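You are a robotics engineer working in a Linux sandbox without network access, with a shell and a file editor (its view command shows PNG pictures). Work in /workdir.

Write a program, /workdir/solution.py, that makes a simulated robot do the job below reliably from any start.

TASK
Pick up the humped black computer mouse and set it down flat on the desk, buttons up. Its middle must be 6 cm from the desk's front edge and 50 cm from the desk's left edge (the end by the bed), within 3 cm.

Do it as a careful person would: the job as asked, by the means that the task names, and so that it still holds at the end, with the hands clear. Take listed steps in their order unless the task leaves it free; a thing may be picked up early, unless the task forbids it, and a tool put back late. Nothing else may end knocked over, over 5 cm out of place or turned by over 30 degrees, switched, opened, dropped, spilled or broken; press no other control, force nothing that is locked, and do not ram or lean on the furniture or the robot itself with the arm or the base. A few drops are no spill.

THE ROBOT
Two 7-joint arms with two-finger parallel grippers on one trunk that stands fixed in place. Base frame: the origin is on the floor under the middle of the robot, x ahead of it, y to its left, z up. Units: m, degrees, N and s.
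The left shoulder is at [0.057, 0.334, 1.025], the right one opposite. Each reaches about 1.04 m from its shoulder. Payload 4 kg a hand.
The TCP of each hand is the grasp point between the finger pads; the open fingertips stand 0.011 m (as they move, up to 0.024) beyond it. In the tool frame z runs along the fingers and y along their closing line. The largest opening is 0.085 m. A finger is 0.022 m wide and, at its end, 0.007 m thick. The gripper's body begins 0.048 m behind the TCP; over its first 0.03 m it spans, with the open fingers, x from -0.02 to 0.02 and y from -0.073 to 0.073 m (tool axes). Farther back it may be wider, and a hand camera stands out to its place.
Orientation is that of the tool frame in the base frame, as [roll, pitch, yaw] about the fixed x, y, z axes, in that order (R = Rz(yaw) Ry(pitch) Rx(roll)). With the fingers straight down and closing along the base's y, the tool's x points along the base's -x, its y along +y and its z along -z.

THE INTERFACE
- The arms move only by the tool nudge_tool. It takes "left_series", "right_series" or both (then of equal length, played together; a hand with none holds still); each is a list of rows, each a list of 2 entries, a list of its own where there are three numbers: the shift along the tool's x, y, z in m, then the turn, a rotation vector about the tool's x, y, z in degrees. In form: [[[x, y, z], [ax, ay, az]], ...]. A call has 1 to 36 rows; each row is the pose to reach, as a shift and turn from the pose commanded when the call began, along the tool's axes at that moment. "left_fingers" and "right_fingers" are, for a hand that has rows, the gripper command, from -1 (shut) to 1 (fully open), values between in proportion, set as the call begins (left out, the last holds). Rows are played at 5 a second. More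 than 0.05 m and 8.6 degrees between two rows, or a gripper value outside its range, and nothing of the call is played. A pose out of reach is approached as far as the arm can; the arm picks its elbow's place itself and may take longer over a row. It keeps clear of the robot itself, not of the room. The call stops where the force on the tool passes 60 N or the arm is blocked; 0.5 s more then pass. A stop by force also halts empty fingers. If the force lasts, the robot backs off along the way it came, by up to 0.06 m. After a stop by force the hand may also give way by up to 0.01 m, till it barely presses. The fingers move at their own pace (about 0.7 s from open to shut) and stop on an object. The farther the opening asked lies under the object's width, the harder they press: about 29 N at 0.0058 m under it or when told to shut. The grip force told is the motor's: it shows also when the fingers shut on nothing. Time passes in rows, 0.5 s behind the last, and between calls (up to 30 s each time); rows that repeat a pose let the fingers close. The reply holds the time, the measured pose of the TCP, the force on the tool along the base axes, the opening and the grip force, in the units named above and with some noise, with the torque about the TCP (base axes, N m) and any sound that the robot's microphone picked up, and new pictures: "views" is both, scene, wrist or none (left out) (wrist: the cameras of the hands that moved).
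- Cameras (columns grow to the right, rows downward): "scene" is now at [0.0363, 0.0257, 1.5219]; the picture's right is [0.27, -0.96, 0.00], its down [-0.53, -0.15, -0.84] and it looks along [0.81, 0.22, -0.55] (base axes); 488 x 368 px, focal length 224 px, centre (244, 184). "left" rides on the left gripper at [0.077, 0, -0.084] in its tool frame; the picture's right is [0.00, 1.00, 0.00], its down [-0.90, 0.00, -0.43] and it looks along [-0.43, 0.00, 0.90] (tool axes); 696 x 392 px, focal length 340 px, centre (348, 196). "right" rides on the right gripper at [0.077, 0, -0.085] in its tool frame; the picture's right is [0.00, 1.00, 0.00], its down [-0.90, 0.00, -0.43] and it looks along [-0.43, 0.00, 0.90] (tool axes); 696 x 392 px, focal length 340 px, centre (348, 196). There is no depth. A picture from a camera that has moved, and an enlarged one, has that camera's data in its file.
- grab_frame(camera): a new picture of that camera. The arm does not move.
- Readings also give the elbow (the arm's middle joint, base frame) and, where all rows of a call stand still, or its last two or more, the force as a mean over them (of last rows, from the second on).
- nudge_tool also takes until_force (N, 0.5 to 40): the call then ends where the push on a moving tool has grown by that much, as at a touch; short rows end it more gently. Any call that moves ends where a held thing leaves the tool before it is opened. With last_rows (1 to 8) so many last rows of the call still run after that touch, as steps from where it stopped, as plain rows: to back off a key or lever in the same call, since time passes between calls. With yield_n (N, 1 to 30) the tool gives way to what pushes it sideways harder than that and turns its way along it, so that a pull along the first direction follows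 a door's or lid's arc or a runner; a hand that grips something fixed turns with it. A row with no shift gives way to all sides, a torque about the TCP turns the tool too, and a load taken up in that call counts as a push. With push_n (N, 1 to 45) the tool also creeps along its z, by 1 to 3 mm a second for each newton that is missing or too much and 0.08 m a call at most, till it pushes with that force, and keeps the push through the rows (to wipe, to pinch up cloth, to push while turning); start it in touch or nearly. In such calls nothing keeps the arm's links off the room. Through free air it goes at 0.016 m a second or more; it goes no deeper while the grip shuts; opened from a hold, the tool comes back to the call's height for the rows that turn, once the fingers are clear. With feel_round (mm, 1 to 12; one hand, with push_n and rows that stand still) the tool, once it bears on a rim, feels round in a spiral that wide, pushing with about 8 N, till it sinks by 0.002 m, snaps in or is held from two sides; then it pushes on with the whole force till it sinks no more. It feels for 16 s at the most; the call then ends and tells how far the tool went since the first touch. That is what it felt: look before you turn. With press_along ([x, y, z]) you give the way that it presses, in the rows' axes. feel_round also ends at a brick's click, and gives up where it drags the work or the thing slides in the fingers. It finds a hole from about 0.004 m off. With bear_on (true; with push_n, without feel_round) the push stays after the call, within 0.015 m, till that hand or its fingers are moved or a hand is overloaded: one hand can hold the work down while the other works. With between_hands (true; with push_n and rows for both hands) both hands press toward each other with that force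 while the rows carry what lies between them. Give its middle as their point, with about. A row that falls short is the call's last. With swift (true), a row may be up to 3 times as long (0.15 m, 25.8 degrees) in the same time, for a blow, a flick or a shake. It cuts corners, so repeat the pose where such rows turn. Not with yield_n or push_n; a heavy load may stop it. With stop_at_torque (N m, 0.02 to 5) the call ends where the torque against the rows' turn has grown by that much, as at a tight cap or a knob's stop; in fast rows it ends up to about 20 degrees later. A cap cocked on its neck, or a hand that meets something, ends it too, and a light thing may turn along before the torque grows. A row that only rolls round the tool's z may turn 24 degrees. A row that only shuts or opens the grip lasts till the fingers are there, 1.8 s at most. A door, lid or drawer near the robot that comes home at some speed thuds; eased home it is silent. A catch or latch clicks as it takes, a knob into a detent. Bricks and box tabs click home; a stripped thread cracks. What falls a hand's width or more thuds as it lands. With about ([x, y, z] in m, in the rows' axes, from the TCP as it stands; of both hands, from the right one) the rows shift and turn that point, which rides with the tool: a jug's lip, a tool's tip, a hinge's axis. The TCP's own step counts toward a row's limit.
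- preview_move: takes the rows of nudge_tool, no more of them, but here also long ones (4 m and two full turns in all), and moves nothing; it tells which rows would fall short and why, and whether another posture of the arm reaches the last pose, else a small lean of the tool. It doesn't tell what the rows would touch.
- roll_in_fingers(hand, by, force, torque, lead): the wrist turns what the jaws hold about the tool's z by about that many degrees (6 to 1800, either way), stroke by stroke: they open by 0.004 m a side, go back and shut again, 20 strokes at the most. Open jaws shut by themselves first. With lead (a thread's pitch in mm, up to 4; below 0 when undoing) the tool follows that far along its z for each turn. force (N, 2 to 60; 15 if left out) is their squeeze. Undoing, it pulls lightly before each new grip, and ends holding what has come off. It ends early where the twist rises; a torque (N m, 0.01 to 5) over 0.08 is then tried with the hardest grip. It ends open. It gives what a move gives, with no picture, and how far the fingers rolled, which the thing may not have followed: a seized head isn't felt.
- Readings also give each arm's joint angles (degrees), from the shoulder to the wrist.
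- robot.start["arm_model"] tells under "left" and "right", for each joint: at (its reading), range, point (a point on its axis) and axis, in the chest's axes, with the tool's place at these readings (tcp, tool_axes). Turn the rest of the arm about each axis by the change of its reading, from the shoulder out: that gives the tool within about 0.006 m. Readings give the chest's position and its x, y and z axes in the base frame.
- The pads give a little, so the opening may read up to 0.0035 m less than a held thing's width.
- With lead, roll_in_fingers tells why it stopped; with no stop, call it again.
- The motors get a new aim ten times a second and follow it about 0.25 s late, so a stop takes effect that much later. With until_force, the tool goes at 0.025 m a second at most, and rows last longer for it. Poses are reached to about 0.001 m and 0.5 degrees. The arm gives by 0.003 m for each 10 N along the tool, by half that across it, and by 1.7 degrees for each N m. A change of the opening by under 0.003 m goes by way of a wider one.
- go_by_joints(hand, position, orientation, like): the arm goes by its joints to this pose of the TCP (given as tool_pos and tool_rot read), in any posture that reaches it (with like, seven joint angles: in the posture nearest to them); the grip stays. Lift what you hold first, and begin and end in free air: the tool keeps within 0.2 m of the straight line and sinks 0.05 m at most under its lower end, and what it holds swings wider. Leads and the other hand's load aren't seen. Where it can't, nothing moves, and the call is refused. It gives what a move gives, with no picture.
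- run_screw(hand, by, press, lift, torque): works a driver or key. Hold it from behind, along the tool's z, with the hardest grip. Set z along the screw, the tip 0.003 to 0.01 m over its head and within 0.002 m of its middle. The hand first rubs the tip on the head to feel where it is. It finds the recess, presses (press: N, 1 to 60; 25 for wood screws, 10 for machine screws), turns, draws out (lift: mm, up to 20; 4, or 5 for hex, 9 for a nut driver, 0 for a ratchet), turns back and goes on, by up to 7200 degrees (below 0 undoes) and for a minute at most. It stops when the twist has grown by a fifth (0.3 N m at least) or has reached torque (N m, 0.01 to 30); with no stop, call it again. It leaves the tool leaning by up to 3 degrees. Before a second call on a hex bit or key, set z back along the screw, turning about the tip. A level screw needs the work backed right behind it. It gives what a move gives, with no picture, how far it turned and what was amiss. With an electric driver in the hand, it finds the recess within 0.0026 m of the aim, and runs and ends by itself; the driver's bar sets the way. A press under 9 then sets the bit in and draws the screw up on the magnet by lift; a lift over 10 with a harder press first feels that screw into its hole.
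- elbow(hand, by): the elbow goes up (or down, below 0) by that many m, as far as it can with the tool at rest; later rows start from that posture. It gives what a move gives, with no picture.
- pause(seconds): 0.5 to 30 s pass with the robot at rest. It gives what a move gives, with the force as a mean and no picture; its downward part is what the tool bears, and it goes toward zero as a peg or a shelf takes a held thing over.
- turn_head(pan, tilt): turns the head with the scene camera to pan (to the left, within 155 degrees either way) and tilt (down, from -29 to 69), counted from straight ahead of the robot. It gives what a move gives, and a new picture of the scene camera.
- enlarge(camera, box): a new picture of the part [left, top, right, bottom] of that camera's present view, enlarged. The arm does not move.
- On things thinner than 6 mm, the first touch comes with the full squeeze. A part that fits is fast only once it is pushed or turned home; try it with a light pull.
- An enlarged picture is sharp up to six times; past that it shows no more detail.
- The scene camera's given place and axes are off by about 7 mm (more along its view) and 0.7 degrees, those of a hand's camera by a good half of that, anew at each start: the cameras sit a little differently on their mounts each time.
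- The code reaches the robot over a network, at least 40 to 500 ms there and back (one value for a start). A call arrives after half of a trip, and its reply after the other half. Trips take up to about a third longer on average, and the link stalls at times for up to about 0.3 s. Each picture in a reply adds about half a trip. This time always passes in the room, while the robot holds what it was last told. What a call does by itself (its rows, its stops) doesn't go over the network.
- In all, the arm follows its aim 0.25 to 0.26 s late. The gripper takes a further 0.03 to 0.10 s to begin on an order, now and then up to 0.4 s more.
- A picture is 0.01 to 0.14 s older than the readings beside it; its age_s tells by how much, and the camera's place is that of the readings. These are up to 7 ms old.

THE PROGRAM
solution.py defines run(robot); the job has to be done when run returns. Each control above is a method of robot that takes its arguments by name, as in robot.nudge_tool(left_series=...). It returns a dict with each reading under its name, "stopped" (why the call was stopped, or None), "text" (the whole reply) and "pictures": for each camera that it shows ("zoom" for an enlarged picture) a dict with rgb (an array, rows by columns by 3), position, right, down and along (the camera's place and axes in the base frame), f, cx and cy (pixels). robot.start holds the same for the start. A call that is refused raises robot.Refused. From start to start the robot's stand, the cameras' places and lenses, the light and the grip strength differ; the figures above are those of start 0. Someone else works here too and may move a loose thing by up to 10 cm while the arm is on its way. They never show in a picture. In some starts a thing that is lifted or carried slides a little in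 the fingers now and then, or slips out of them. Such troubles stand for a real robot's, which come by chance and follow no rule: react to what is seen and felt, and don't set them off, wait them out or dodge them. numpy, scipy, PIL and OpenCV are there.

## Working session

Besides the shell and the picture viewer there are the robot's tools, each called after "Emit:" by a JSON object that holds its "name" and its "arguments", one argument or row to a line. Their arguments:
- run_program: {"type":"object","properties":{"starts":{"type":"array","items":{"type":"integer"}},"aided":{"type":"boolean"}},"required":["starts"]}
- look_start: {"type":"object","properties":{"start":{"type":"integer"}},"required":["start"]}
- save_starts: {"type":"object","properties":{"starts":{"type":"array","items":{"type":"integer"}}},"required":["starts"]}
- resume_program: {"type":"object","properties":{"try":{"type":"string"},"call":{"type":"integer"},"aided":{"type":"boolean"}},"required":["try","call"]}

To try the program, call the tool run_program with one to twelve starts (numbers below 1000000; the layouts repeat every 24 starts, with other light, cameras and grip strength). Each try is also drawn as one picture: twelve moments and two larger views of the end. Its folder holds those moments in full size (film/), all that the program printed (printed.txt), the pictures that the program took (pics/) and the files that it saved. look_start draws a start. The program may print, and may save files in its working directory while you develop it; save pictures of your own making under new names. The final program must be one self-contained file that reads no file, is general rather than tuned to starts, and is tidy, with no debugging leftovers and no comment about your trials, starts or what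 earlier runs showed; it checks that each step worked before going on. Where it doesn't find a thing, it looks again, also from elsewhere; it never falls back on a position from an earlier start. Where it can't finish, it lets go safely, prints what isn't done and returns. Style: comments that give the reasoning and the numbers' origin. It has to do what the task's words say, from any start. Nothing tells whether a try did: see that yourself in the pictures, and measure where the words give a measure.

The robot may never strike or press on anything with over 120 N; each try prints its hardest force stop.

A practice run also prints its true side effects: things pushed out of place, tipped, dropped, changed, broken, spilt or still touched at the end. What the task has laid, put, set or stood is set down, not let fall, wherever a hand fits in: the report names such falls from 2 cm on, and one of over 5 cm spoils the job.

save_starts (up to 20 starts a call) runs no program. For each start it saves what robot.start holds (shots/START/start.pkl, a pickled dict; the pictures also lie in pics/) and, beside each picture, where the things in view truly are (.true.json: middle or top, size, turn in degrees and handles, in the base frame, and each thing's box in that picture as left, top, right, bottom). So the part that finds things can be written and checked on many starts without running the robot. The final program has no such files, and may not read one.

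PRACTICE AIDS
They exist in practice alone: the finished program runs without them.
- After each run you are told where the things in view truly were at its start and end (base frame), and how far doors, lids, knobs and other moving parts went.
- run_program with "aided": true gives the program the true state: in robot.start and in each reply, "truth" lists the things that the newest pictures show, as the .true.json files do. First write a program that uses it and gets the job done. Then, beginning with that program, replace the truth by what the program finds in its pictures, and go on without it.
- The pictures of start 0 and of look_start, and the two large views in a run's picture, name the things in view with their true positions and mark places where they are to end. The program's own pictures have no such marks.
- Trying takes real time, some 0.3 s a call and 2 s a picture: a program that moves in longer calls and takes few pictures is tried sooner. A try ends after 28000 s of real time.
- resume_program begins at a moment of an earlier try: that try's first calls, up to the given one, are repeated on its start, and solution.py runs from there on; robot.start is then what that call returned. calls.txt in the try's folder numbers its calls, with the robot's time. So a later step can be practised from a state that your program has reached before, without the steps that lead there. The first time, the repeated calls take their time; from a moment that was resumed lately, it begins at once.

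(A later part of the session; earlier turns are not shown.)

Emit:
{"name": "run_program", "arguments": {
  "starts": [112,113,114,115,116,117,118,119,120,121,122,123]
}}

```text
start 112: the program ran to its end; ended at 42 s after 21 calls; force stops 0; side effects: none; picture: runs/017_start112/film.png
truly, at the start (base frame, m): mouse middle [0.825, 0.08, 0.778], turned -90.0 degrees; desk top [0.9, -0.2, 0.76], turned -90.0 degrees
truly, at the end (base frame, m): mouse middle [0.836, -0.103, 0.778], turned -91.0 degrees; desk top [0.9, -0.2, 0.76], turned -90.0 degrees; mouse button middle [0.81, -0.114, 0.79], slid to -0.0 (shut 0.0, open 0.002); model truck front left wheel middle [0.909, -0.184, 0.81], turned to -0.0 degrees (shut 0.0, open 360.0); connector pin middle [0.853, -0.217, 0.763], turned 10.0 degrees; memory stick middle [0.9, 0.023, 0.765], turned -12.0 degrees; connector pin middle [0.883, -0.239, 0.763], turned 107.0 degrees; 27 mm gear middle [0.85, -0.279, 0.764], turned 132.0 degrees; connector pin middle [0.976, -0.146, 0.763], turned 125.0 degrees; connector pin middle [0.843, -0.314, 0.763], turned 10.0 degrees; 22 mm gear middle [0.876, -0.302, 0.764], turned 123.0 degrees; 32 mm gear middle [0.923, -0.271, 0.764], turned 121.0 degrees; connector pin middle [0.862, -0.322, 0.763], turned 10.0 degrees; 20 mm holed beam middle [0.916, -0.304, 0.764], turned 164.0 degrees; 30 mm holed beam middle [0.872, -0.347, 0.764], turned -69.0 degrees; 17 mm gear middle [0.902, -0.333, 0.764], turned 10.0 degrees
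truly, parts that move: mouse button slides from 0 (shut) to 2 (open) mm: -0 at the start, -0 to -0 on the way, -0 at the end; model truck front left wheel turns from 0 (shut) to 360 (open) degrees: -0 at the start, -0 to -0 on the way, -0 at the end; model truck front right wheel turns from 0 (shut) to 360 (open) degrees: -0 at the start, -0 to -0 on the way, -0 at the end; computer power button slides from 0 (shut) to 3 (open) mm: -0 at the start, -0 to -0 on the way, -0 at the end
Done: the mouse lies flat, 5.7 cm from the front edge and 50.3 cm from the left edge.

start 113: the program ran to its end; ended at 38 s after 21 calls; force stops 0; side effects: none; picture: runs/017_start113/film.png
truly, at the start (base frame, m): mouse middle [0.825, 0.08, 0.778], turned -90.0 degrees; desk top [0.9, -0.2, 0.76], turned -90.0 degrees; connector pin middle [0.843, -0.314, 0.763], turned 10.0 degrees; 27 mm gear middle [0.85, -0.279, 0.764], turned 132.0 degrees; connector pin middle [0.853, -0.217, 0.763], turned 10.0 degrees
truly, at the end (base frame, m): mouse middle [0.842, -0.099, 0.778], turned -91.0 degrees; desk top [0.9, -0.2, 0.76], turned -90.0 degrees; mouse button middle [0.816, -0.111, 0.79], slid to -0.0 (shut 0.0, open 0.002); model truck front left wheel middle [0.909, -0.184, 0.81], turned to -0.0 degrees (shut 0.0, open 360.0); connector pin middle [0.853, -0.217, 0.763], turned 10.0 degrees; memory stick middle [0.9, 0.023, 0.765], turned -12.0 degrees; connector pin middle [0.883, -0.239, 0.763], turned 107.0 degrees; 27 mm gear middle [0.85, -0.279, 0.764], turned 132.0 degrees; connector pin middle [0.976, -0.146, 0.763], turned 125.0 degrees; connector pin middle [0.843, -0.314, 0.763], turned 10.0 degrees; 22 mm gear middle [0.876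, -0.302, 0.764], turned 123.0 degrees; 32 mm gear middle [0.923, -0.271, 0.764], turned 121.0 degrees; connector pin middle [0.862, -0.322, 0.763], turned 10.0 degrees; 20 mm holed beam middle [0.916, -0.304, 0.764], turned 164.0 degrees; model truck front right wheel middle [1.048, -0.127, 0.81], turned to -0.0 degrees (shut 0.0, open 360.0); 30 mm holed beam middle [0.872, -0.347, 0.764], turned -69.0 degrees
truly, parts that move: mouse button slides from 0 (shut) to 2 (open) mm: -0 at the start, -0 to -0 on the way, -0 at the end; model truck front left wheel turns from 0 (shut) to 360 (open) degrees: -0 at the start, -0 to -0 on the way, -0 at the end; model truck front right wheel turns from 0 (shut) to 360 (open) degrees: -0 at the start, -0 to -0 on the way, -0 at the end; computer power button slides from 0 (shut) to 3 (open) mm: -0 at the start, -0 to -0 on the way, -0 at the end
Done: the mouse lies flat, 5.7 cm from the front edge and 50.0 cm from the left edge.

start 114: the program ran to its end; ended at 40 s after 21 calls; force stops 0; side effects: none; picture: runs/017_start114/film.png
truly, at the start (base frame, m): mouse middle [0.825, 0.08, 0.778], turned -90.0 degrees; desk top [0.9, -0.2, 0.76], turned -90.0 degrees; mouse button middle [0.799, 0.068, 0.79], slid to -0.0 (shut 0.0, open 0.002)
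truly, at the end (base frame, m): mouse middle [0.837, -0.101, 0.778], turned -91.0 degrees; desk top [0.9, -0.2, 0.76], turned -90.0 degrees; mouse button middle [0.811, -0.112, 0.79], slid to -0.0 (shut 0.0, open 0.002); model truck front left wheel middle [0.909, -0.184, 0.81], turned to -0.0 degrees (shut 0.0, open 360.0); connector pin middle [0.853, -0.217, 0.763], turned 10.0 degrees; memory stick middle [0.9, 0.023, 0.765], turned -12.0 degrees; connector pin middle [0.883, -0.239, 0.763], turned 107.0 degrees; 27 mm gear middle [0.85, -0.279, 0.764], turned 132.0 degrees; connector pin middle [0.976, -0.146, 0.763], turned 125.0 degrees; connector pin middle [0.843, -0.314, 0.763], turned 10.0 degrees; 22 mm gear middle [0.876, -0.302, 0.764], turned 123.0 degrees; 32 mm gear middle [0.923, -0.271, 0.764], turned 121.0 degrees; connector pin middle [0.862, -0.322, 0.763], turned 10.0 degrees; 20 mm holed beam middle [0.916, -0.304, 0.764], turned 164.0 degrees; 30 mm holed beam middle [0.872, -0.347, 0.764], turned -69.0 degrees; 17 mm gear middle [0.902, -0.333, 0.764], turned 10.0 degrees
truly, parts that move: mouse button slides from 0 (shut) to 2 (open) mm: -0 at the start, -0 to -0 on the way, -0 at the end; model truck front left wheel turns from 0 (shut) to 360 (open) degrees: -0 at the start, -0 to -0 on the way, -0 at the end; model truck front right wheel turns from 0 (shut) to 360 (open) degrees: -0 at the start, -0 to -0 on the way, -0 at the end; computer power button slides from 0 (shut) to 3 (open) mm: -0 at the start, -0 to -0 on the way, -0 at the end
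Done: the mouse lies flat, 5.9 cm from the front edge and 50.0 cm from the left edge.

start 115: the program ran to its end; ended at 39 s after 21 calls; force stops 0; side effects: none; picture: runs/017_start115/film.png
truly, at the start (base frame, m): mouse middle [0.825, 0.08, 0.778], turned -90.0 degrees; desk top [0.9, -0.2, 0.76], turned -90.0 degrees; mouse button middle [0.799, 0.068, 0.79], slid to -0.0 (shut 0.0, open 0.002)
truly, at the end (base frame, m): mouse middle [0.839, -0.1, 0.778], turned -91.0 degrees; desk top [0.9, -0.2, 0.76], turned -90.0 degrees; mouse button middle [0.813, -0.111, 0.79], slid to -0.0 (shut 0.0, open 0.002); model truck front left wheel middle [0.909, -0.184, 0.81], turned to -0.0 degrees (shut 0.0, open 360.0); connector pin middle [0.853, -0.217, 0.763], turned 10.0 degrees; memory stick middle [0.9, 0.023, 0.765], turned -12.0 degrees; connector pin middle [0.883, -0.239, 0.763], turned 107.0 degrees; 27 mm gear middle [0.85, -0.279, 0.764], turned 132.0 degrees; connector pin middle [0.976, -0.146, 0.763], turned 125.0 degrees; connector pin middle [0.843, -0.314, 0.763], turned 10.0 degrees; 22 mm gear middle [0.876, -0.302, 0.764], turned 123.0 degrees; 32 mm gear middle [0.923, -0.271, 0.764], turned 121.0 degrees; connector pin middle [0.862, -0.322, 0.763], turned 10.0 degrees; 20 mm holed beam middle [0.916, -0.304, 0.764], turned 164.0 degrees; 30 mm holed beam middle [0.872, -0.347, 0.764], turned -69.0 degrees; 17 mm gear middle [0.903, -0.332, 0.764], turned 10.0 degrees
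truly, parts that move: mouse button slides from 0 (shut) to 2 (open) mm: -0 at the start, -0 to -0 on the way, -0 at the end; model truck front left wheel turns from 0 (shut) to 360 (open) degrees: -0 at the start, -0 to -0 on the way, -0 at the end; model truck front right wheel turns from 0 (shut) to 360 (open) degrees: -0 at the start, -0 to -0 on the way, -0 at the end; computer power button slides from 0 (shut) to 3 (open) mm: -0 at the start, -0 to -0 on the way, -0 at the end
Done: the mouse lies flat, 5.8 cm from the front edge and 50.0 cm from the left edge.

start 116: the program ran to its end; ended at 56 s after 33 calls; force stops 0; side effects: none; picture: runs/017_start116/film.png
truly, at the start (base frame, m): mouse middle [0.825, 0.08, 0.778], turned -90.0 degrees; desk top [0.9, -0.2, 0.76], turned -90.0 degrees; connector pin middle [0.853, -0.217, 0.763], turned 10.0 degrees; 27 mm gear middle [0.85, -0.279, 0.764], turned 132.0 degrees; connector pin middle [0.843, -0.314, 0.763], turned 10.0 degrees; connector pin middle [0.862, -0.322, 0.763], turned 10.0 degrees; model truck front left wheel middle [0.909, -0.184, 0.81], turned to -0.0 degrees (shut 0.0, open 360.0); mouse button middle [0.799, 0.068, 0.79], slid to -0.0 (shut 0.0, open 0.002); 22 mm gear middle [0.876, -0.302, 0.764], turned 123.0 degrees
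truly, at the end (base frame, m): mouse middle [0.837, -0.101, 0.778], turned -93.0 degrees; desk top [0.9, -0.2, 0.76], turned -90.0 degrees; mouse button middle [0.811, -0.111, 0.79], slid to -0.0 (shut 0.0, open 0.002); model truck front left wheel middle [0.909, -0.184, 0.81], turned to -0.0 degrees (shut 0.0, open 360.0); connector pin middle [0.853, -0.217, 0.763], turned 10.0 degrees; memory stick middle [0.9, 0.023, 0.765], turned -12.0 degrees; connector pin middle [0.883, -0.239, 0.763], turned 107.0 degrees; 27 mm gear middle [0.85, -0.279, 0.764], turned 132.0 degrees; connector pin middle [0.976, -0.146, 0.763], turned 125.0 degrees; connector pin middle [0.843, -0.314, 0.763], turned 10.0 degrees; 22 mm gear middle [0.876, -0.302, 0.764], turned 123.0 degrees; 32 mm gear middle [0.923, -0.271, 0.764], turned 121.0 degrees; connector pin middle [0.862, -0.322, 0.763], turned 10.0 degrees; 20 mm holed beam middle [0.916, -0.304, 0.764], turned 164.0 degrees; 30 mm holed beam middle [0.872, -0.347, 0.764], turned -69.0 degrees; 17 mm gear middle [0.903, -0.332, 0.764], turned 10.0 degrees
truly, parts that move: model truck front left wheel turns from 0 (shut) to 360 (open) degrees: -0 at the start, -0 to -0 on the way, -0 at the end; mouse button slides from 0 (shut) to 2 (open) mm: -0 at the start, -0 to -0 on the way, -0 at the end; model truck front right wheel turns from 0 (shut) to 360 (open) degrees: -0 at the start, -0 to -0 on the way, -0 at the end; computer power button slides from 0 (shut) to 3 (open) mm: -0 at the start, -0 to -0 on the way, -0 at the end
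The mouse is not in the fingers; picking it up again.
Done: the mouse lies flat, 5.5 cm from the front edge and 50.1 cm from the left edge.

start 117: the program ran to its end; ended at 36 s after 21 calls; force stops 0; side effects: none; picture: runs/017_start117/film.png
truly, at the start (base frame, m): mouse middle [0.825, 0.08, 0.778], turned -90.0 degrees; desk top [0.9, -0.2, 0.76], turned -90.0 degrees; mouse button middle [0.799, 0.068, 0.79], slid to -0.0 (shut 0.0, open 0.002); connector pin middle [0.843, -0.314, 0.763], turned 10.0 degrees; 27 mm gear middle [0.85, -0.279, 0.764], turned 132.0 degrees; connector pin middle [0.853, -0.217, 0.763], turned 10.0 degrees; connector pin middle [0.862, -0.322, 0.763], turned 10.0 degrees; 40 mm holed beam middle [0.86, -0.373, 0.764], turned 153.0 degrees; 22 mm gear middle [0.876, -0.302, 0.764], turned 123.0 degrees; 30 mm holed beam middle [0.872, -0.347, 0.764], turned -69.0 degrees
truly, at the end (base frame, m): mouse middle [0.838, -0.097, 0.778], turned -90.0 degrees; desk top [0.9, -0.2, 0.76], turned -90.0 degrees; mouse button middle [0.812, -0.109, 0.79], slid to -0.0 (shut 0.0, open 0.002); model truck front left wheel middle [0.909, -0.184, 0.81], turned to -0.0 degrees (shut 0.0, open 360.0); connector pin middle [0.853, -0.217, 0.763], turned 10.0 degrees; memory stick middle [0.9, 0.023, 0.765], turned -12.0 degrees; connector pin middle [0.883, -0.239, 0.763], turned 107.0 degrees; 27 mm gear middle [0.85, -0.279, 0.764], turned 132.0 degrees; connector pin middle [0.976, -0.146, 0.763], turned 125.0 degrees; connector pin middle [0.843, -0.314, 0.763], turned 10.0 degrees; 22 mm gear middle [0.876, -0.302, 0.764], turned 123.0 degrees; 32 mm gear middle [0.923, -0.271, 0.764], turned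 121.0 degrees; connector pin middle [0.862, -0.322, 0.763], turned 10.0 degrees; 20 mm holed beam middle [0.916, -0.304, 0.764], turned 164.0 degrees; model truck front right wheel middle [1.048, -0.127, 0.81], turned to -0.0 degrees (shut 0.0, open 360.0); 30 mm holed beam middle [0.872, -0.347, 0.764], turned -69.0 degrees
truly, parts that move: mouse button slides from 0 (shut) to 2 (open) mm: -0 at the start, -0 to -0 on the way, -0 at the end; model truck front left wheel turns from 0 (shut) to 360 (open) degrees: -0 at the start, -0 to -0 on the way, -0 at the end; model truck front right wheel turns from 0 (shut) to 360 (open) degrees: -0 at the start, -0 to -0 on the way, -0 at the end; computer power button slides from 0 (shut) to 3 (open) mm: -0 at the start, -0 to -0 on the way, -0 at the end
Done: the mouse lies flat, 5.8 cm from the front edge and 49.9 cm from the left edge.

start 118: the program ran to its end; ended at 39 s after 21 calls; force stops 0; side effects: none; picture: runs/017_start118/film.png
truly, at the start (base frame, m): mouse middle [0.825, 0.08, 0.778], turned -90.0 degrees; desk top [0.9, -0.2, 0.76], turned -90.0 degrees
truly, at the end (base frame, m): mouse middle [0.839, -0.105, 0.778], turned -91.0 degrees; desk top [0.9, -0.2, 0.76], turned -90.0 degrees; mouse button middle [0.813, -0.116, 0.79], slid to -0.0 (shut 0.0, open 0.002); model truck front left wheel middle [0.909, -0.184, 0.81], turned to -0.0 degrees (shut 0.0, open 360.0); connector pin middle [0.853, -0.217, 0.763], turned 10.0 degrees; connector pin middle [0.883, -0.239, 0.763], turned 107.0 degrees; memory stick middle [0.9, 0.023, 0.765], turned -12.0 degrees; 27 mm gear middle [0.85, -0.279, 0.764], turned 132.0 degrees; connector pin middle [0.976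, -0.146, 0.763], turned 125.0 degrees; connector pin middle [0.843, -0.314, 0.763], turned 10.0 degrees; 22 mm gear middle [0.876, -0.302, 0.764], turned 123.0 degrees; 32 mm gear middle [0.923, -0.271, 0.764], turned 121.0 degrees; connector pin middle [0.862, -0.322, 0.763], turned 10.0 degrees; 20 mm holed beam middle [0.916, -0.304, 0.764], turned 164.0 degrees; 30 mm holed beam middle [0.872, -0.347, 0.764], turned -69.0 degrees; 17 mm gear middle [0.902, -0.333, 0.764], turned 10.0 degrees
truly, parts that move: mouse button slides from 0 (shut) to 2 (open) mm: -0 at the start, -0 to -0 on the way, -0 at the end; model truck front left wheel turns from 0 (shut) to 360 (open) degrees: -0 at the start, -0 to -0 on the way, -0 at the end; model truck front right wheel turns from 0 (shut) to 360 (open) degrees: -0 at the start, -0 to -0 on the way, -0 at the end; computer power button slides from 0 (shut) to 3 (open) mm: -0 at the start, -0 to -0 on the way, -0 at the end
Done: the mouse lies flat, 5.9 cm from the front edge and 50.2 cm from the left edge.

start 119: the program ran to its end; ended at 46 s after 21 calls; force stops 0; side effects: none; picture: runs/017_start119/film.png
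truly, at the start (base frame, m): mouse middle [0.825, 0.08, 0.778], turned -90.0 degrees; desk top [0.9, -0.2, 0.76], turned -90.0 degrees; connector pin middle [0.853, -0.217, 0.763], turned 10.0 degrees; 27 mm gear middle [0.85, -0.279, 0.764], turned 132.0 degrees; mouse button middle [0.799, 0.068, 0.79], slid to -0.0 (shut 0.0, open 0.002); connector pin middle [0.843, -0.314, 0.763], turned 10.0 degrees
truly, at the end (base frame, m): mouse middle [0.839, -0.102, 0.778], turned -91.0 degrees; desk top [0.9, -0.2, 0.76], turned -90.0 degrees; mouse button middle [0.813, -0.113, 0.79], slid to -0.0 (shut 0.0, open 0.002); model truck front left wheel middle [0.909, -0.184, 0.81], turned to -0.0 degrees (shut 0.0, open 360.0); connector pin middle [0.853, -0.217, 0.763], turned 10.0 degrees; connector pin middle [0.883, -0.239, 0.763], turned 107.0 degrees; memory stick middle [0.9, 0.023, 0.765], turned -12.0 degrees; 27 mm gear middle [0.85, -0.279, 0.764], turned 132.0 degrees; connector pin middle [0.976, -0.146, 0.763], turned 125.0 degrees; connector pin middle [0.843, -0.314, 0.763], turned 10.0 degrees; 22 mm gear middle [0.876, -0.302, 0.764], turned 123.0 degrees; 32 mm gear middle [0.923, -0.271, 0.764], turned 121.0 degrees; connector pin middle [0.862, -0.322, 0.763], turned 10.0 degrees; 20 mm holed beam middle [0.916, -0.304, 0.764], turned 164.0 degrees; 30 mm holed beam middle [0.872, -0.347, 0.764], turned -69.0 degrees; 17 mm gear middle [0.902, -0.333, 0.764], turned 10.0 degrees
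truly, parts that move: mouse button slides from 0 (shut) to 2 (open) mm: -0 at the start, -0 to -0 on the way, -0 at the end; model truck front left wheel turns from 0 (shut) to 360 (open) degrees: -0 at the start, -0 to -0 on the way, -0 at the end; model truck front right wheel turns from 0 (shut) to 360 (open) degrees: -0 at the start, -0 to -0 on the way, -0 at the end; computer power button slides from 0 (shut) to 3 (open) mm: -0 at the start, -0 to -0 on the way, -0 at the end
Done: the mouse lies flat, 5.8 cm from the front edge and 50.1 cm from the left edge.

start 120: the program ran to its end; ended at 44 s after 21 calls; force stops 0; side effects: none; picture: runs/017_start120/film.png
truly, at the start (base frame, m): mouse middle [0.825, 0.13, 0.778], turned -90.0 degrees; desk top [0.9, -0.15, 0.76], turned -90.0 degrees; mouse button middle [0.799, 0.118, 0.79], slid to -0.0 (shut 0.0, open 0.002)
truly, at the end (base frame, m): mouse middle [0.845, -0.051, 0.778], turned -92.0 degrees; desk top [0.9, -0.15, 0.76], turned -90.0 degrees; mouse button middle [0.818, -0.062, 0.79], slid to -0.0 (shut 0.0, open 0.002); model truck front left wheel middle [0.909, -0.134, 0.81], turned to -0.0 degrees (shut 0.0, open 360.0); connector pin middle [0.853, -0.167, 0.763], turned 10.0 degrees; memory stick middle [0.9, 0.073, 0.765], turned -12.0 degrees; connector pin middle [0.883, -0.189, 0.763], turned 107.0 degrees; 27 mm gear middle [0.85, -0.229, 0.764], turned 132.0 degrees; connector pin middle [0.976, -0.096, 0.763], turned 125.0 degrees; connector pin middle [0.843, -0.264, 0.763], turned 10.0 degrees; 22 mm gear middle [0.876, -0.252, 0.764], turned 123.0 degrees; 32 mm gear middle [0.923, -0.221, 0.764], turned 121.0 degrees; connector pin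 middle [0.862, -0.272, 0.763], turned 10.0 degrees; 20 mm holed beam middle [0.916, -0.254, 0.764], turned 164.0 degrees; model truck front right wheel middle [1.048, -0.077, 0.81], turned to -0.0 degrees (shut 0.0, open 360.0); 30 mm holed beam middle [0.872, -0.297, 0.764], turned -69.0 degrees
truly, parts that move: mouse button slides from 0 (shut) to 2 (open) mm: -0 at the start, -0 to -0 on the way, -0 at the end; model truck front left wheel turns from 0 (shut) to 360 (open) degrees: -0 at the start, -0 to -0 on the way, -0 at the end; model truck front right wheel turns from 0 (shut) to 360 (open) degrees: -0 at the start, -0 to -0 on the way, -0 at the end; computer power button slides from 0 (shut) to 3 (open) mm: -0 at the start, -0 to -0 on the way, -0 at the end
Done: the mouse lies flat, 5.9 cm from the front edge and 50.2 cm from the left edge.

start 121: the program ran to its end; ended at 37 s after 21 calls; force stops 0; side effects: none; picture: runs/017_start121/film.png
truly, at the start (base frame, m): mouse middle [0.775, 0.08, 0.778], turned -90.0 degrees; desk top [0.85, -0.2, 0.76], turned -90.0 degrees; mouse button middle [0.749, 0.068, 0.79], slid to -0.0 (shut 0.0, open 0.002); connector pin middle [0.803, -0.217, 0.763], turned 10.0 degrees; 27 mm gear middle [0.8, -0.279, 0.764], turned 132.0 degrees; connector pin middle [0.793, -0.314, 0.763], turned 10.0 degrees; model truck front left wheel middle [0.859, -0.184, 0.81], turned to -0.0 degrees (shut 0.0, open 360.0); connector pin middle [0.833, -0.239, 0.763], turned 107.0 degrees; connector pin middle [0.812, -0.322, 0.763], turned 10.0 degrees; 22 mm gear middle [0.826, -0.302, 0.764], turned 123.0 degrees; 30 mm holed beam middle [0.822, -0.347, 0.764], turned -69.0 degrees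; 40 mm holed beam middle [0.81, -0.373, 0.764], turned 153.0 degrees
truly, at the end (base frame, m): mouse middle [0.787, -0.101, 0.778], turned -91.0 degrees; desk top [0.85, -0.2, 0.76], turned -90.0 degrees; mouse button middle [0.76, -0.112, 0.79], slid to -0.0 (shut 0.0, open 0.002); model truck front left wheel middle [0.859, -0.184, 0.81], turned to -0.0 degrees (shut 0.0, open 360.0); connector pin middle [0.803, -0.217, 0.763], turned 10.0 degrees; memory stick middle [0.85, 0.023, 0.765], turned -12.0 degrees; connector pin middle [0.833, -0.239, 0.763], turned 107.0 degrees; 27 mm gear middle [0.8, -0.279, 0.764], turned 132.0 degrees; connector pin middle [0.926, -0.146, 0.763], turned 125.0 degrees; connector pin middle [0.793, -0.314, 0.763], turned 10.0 degrees; 22 mm gear middle [0.826, -0.302, 0.764], turned 123.0 degrees; 32 mm gear middle [0.873, -0.271, 0.764], turned 121.0 degrees; connector pin middle [0.812, -0.322, 0.763], turned 10.0 degrees; 20 mm holed beam middle [0.866, -0.304, 0.764], turned 164.0 degrees; 30 mm holed beam middle [0.822, -0.347, 0.764], turned -69.0 degrees; 17 mm gear middle [0.852, -0.333, 0.764], turned 10.0 degrees
truly, parts that move: mouse button slides from 0 (shut) to 2 (open) mm: -0 at the start, -0 to -0 on the way, -0 at the end; model truck front left wheel turns from 0 (shut) to 360 (open) degrees: -0 at the start, -0 to -0 on the way, -0 at the end; model truck front right wheel turns from 0 (shut) to 360 (open) degrees: -0 at the start, -0 to -0 on the way, -0 at the end; computer power button slides from 0 (shut) to 3 (open) mm: -0 at the start, -0 to -0 on the way, -0 at the end
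Done: the mouse lies flat, 5.6 cm from the front edge and 50.0 cm from the left edge.

start 122: the program ran to its end; ended at 45 s after 21 calls; force stops 0; side effects: none; picture: runs/017_start122/film.png
truly, at the start (base frame, m): mouse middle [0.825, 0.08, 0.778], turned -90.0 degrees; desk top [0.9, -0.2, 0.76], turned -90.0 degrees; connector pin middle [0.853, -0.217, 0.763], turned 10.0 degrees; 27 mm gear middle [0.85, -0.279, 0.764], turned 132.0 degrees; mouse button middle [0.799, 0.068, 0.79], slid to -0.0 (shut 0.0, open 0.002); connector pin middle [0.843, -0.314, 0.763], turned 10.0 degrees; model truck front left wheel middle [0.909, -0.184, 0.81], turned to -0.0 degrees (shut 0.0, open 360.0); connector pin middle [0.883, -0.239, 0.763], turned 107.0 degrees; connector pin middle [0.862, -0.322, 0.763], turned 10.0 degrees; 22 mm gear middle [0.876, -0.302, 0.764], turned 123.0 degrees
truly, at the end (base frame, m): mouse middle [0.839, -0.099, 0.778], turned -90.0 degrees; desk top [0.9, -0.2, 0.76], turned -90.0 degrees; mouse button middle [0.813, -0.111, 0.79], slid to -0.0 (shut 0.0, open 0.002); model truck front left wheel middle [0.909, -0.184, 0.81], turned to -0.0 degrees (shut 0.0, open 360.0); connector pin middle [0.853, -0.217, 0.763], turned 10.0 degrees; memory stick middle [0.9, 0.023, 0.765], turned -12.0 degrees; connector pin middle [0.883, -0.239, 0.763], turned 107.0 degrees; 27 mm gear middle [0.85, -0.279, 0.764], turned 132.0 degrees; connector pin middle [0.976, -0.146, 0.763], turned 125.0 degrees; connector pin middle [0.843, -0.314, 0.763], turned 10.0 degrees; 22 mm gear middle [0.876, -0.302, 0.764], turned 123.0 degrees; 32 mm gear middle [0.923, -0.271, 0.764], turned 121.0 degrees; connector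 pin middle [0.862, -0.322, 0.763], turned 10.0 degrees; 20 mm holed beam middle [0.916, -0.304, 0.764], turned 164.0 degrees; 30 mm holed beam middle [0.872, -0.347, 0.764], turned -69.0 degrees; model truck front right wheel middle [1.047, -0.127, 0.81], turned to -0.0 degrees (shut 0.0, open 360.0)
truly, parts that move: mouse button slides from 0 (shut) to 2 (open) mm: -0 at the start, -0 to -0 on the way, -0 at the end; model truck front left wheel turns from 0 (shut) to 360 (open) degrees: -0 at the start, -0 to -0 on the way, -0 at the end; model truck front right wheel turns from 0 (shut) to 360 (open) degrees: -0 at the start, -0 to -0 on the way, -0 at the end; computer power button slides from 0 (shut) to 3 (open) mm: -0 at the start, -0 to -0 on the way, -0 at the end
Done: the mouse lies flat, 5.8 cm from the front edge and 50.0 cm from the left edge.

start 123: the program ran to its end; ended at 39 s after 21 calls; force stops 0; side effects: none; picture: runs/017_start123/film.png
truly, at the start (base frame, m): mouse middle [0.825, 0.13, 0.778], turned -90.0 degrees; desk top [0.9, -0.15, 0.76], turned -90.0 degrees; mouse button middle [0.799, 0.118, 0.79], slid to -0.0 (shut 0.0, open 0.002)
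truly, at the end (base frame, m): mouse middle [0.842, -0.051, 0.778], turned -91.0 degrees; desk top [0.9, -0.15, 0.76], turned -90.0 degrees; mouse button middle [0.816, -0.062, 0.79], slid to -0.0 (shut 0.0, open 0.002); model truck front left wheel middle [0.909, -0.134, 0.81], turned to -0.0 degrees (shut 0.0, open 360.0); connector pin middle [0.853, -0.167, 0.763], turned 10.0 degrees; memory stick middle [0.9, 0.073, 0.765], turned -12.0 degrees; connector pin middle [0.883, -0.189, 0.763], turned 107.0 degrees; 27 mm gear middle [0.85, -0.229, 0.764], turned 132.0 degrees; connector pin middle [0.976, -0.096, 0.763], turned 125.0 degrees; connector pin middle [0.843, -0.264, 0.763], turned 10.0 degrees; 22 mm gear middle [0.876, -0.252, 0.764], turned 123.0 degrees; 32 mm gear middle [0.923, -0.221, 0.764], turned 121.0 degrees; connector pin middle [0.862, -0.272, 0.763], turned 10.0 degrees; 20 mm holed beam middle [0.916, -0.254, 0.764], turned 164.0 degrees; model truck front right wheel middle [1.048, -0.077, 0.81], turned to -0.0 degrees (shut 0.0, open 360.0); 30 mm holed beam middle [0.872, -0.297, 0.764], turned -69.0 degrees
truly, parts that move: mouse button slides from 0 (shut) to 2 (open) mm: -0 at the start, -0 to -0 on the way, -0 at the end; model truck front left wheel turns from 0 (shut) to 360 (open) degrees: -0 at the start, -0 to -0 on the way, -0 at the end; model truck front right wheel turns from 0 (shut) to 360 (open) degrees: -0 at the start, -0 to -0 on the way, -0 at the end; computer power button slides from 0 (shut) to 3 (open) mm: -0 at the start, -0 to -0 on the way, -0 at the end
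Done: the mouse lies flat, 5.9 cm from the front edge and 50.0 cm from the left edge.
```

```bash
cd /workdir && python3 - <<'E'
import glob
from PIL import Image, ImageDraw
dirs=sorted(glob.glob('runs/016_start*'))+sorted(glob.glob('runs/017_start*'))
W,H=300,220
sheet=Image.new('RGB',(6*W,4*H))
for i,d in enumerate(dirs):
    p=sorted(glob.glob(d+'/pics/*_left.png'))[-1]
    im=Image.open(p).convert('RGB').crop((198,60,498,280))
    ImageDraw.Draw(im).text((4,4),d[-3:],fill=(0,0,255))
    sheet.paste(im,((i%6)*W,(i//6)*H))
sheet.save('ends_sheet.png')
E
cmp final.py solution.py && cmp solution.py runs/017_start116/solution.py && echo same; cat runs/017_start116/calls.txt | tr '\n' ';'
```

```text
same
1 3.5 s nudge_tool;2 6.2 s nudge_tool;3 6.3 s grab_frame;4 8.5 s nudge_tool;5 8.6 s grab_frame;6 10.3 s grab_frame;7 13.2 s nudge_tool;8 13.2 s grab_frame;9 18.0 s nudge_tool;10 18.1 s grab_frame;11 22.2 s nudge_tool;12 23.4 s nudge_tool;13 23.5 s grab_frame;14 24.6 s nudge_tool;15 26.6 s nudge_tool;16 27.8 s nudge_tool;17 29.8 s nudge_tool;18 29.9 s grab_frame;19 31.9 s nudge_tool;20 32.0 s grab_frame;21 36.7 s nudge_tool;22 36.8 s grab_frame;23 41.1 s nudge_tool;24 42.4 s nudge_tool;25 42.4 s grab_frame;26 43.7 s nudge_tool;27 45.7 s nudge_tool;28 48.5 s nudge_tool;29 48.6 s grab_frame;30 52.5 s nudge_tool;31 53.6 s nudge_tool;32 56.0 s nudge_tool;33 56.1 s grab_frame;
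```

View /workdir/ends_sheet.png

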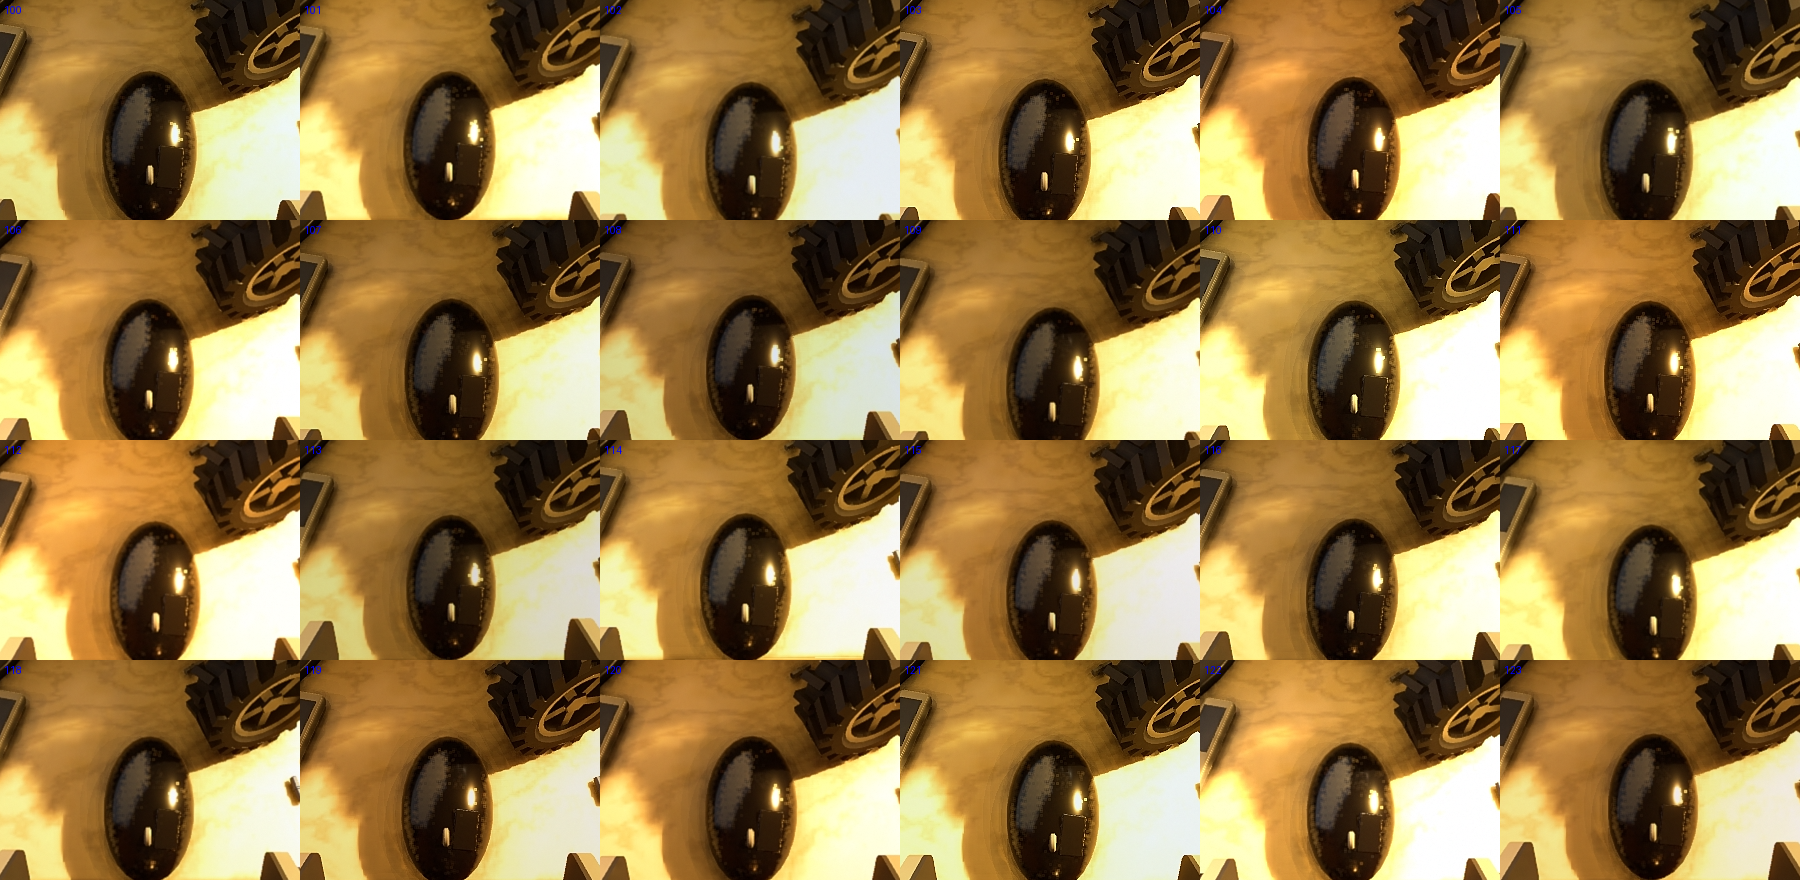

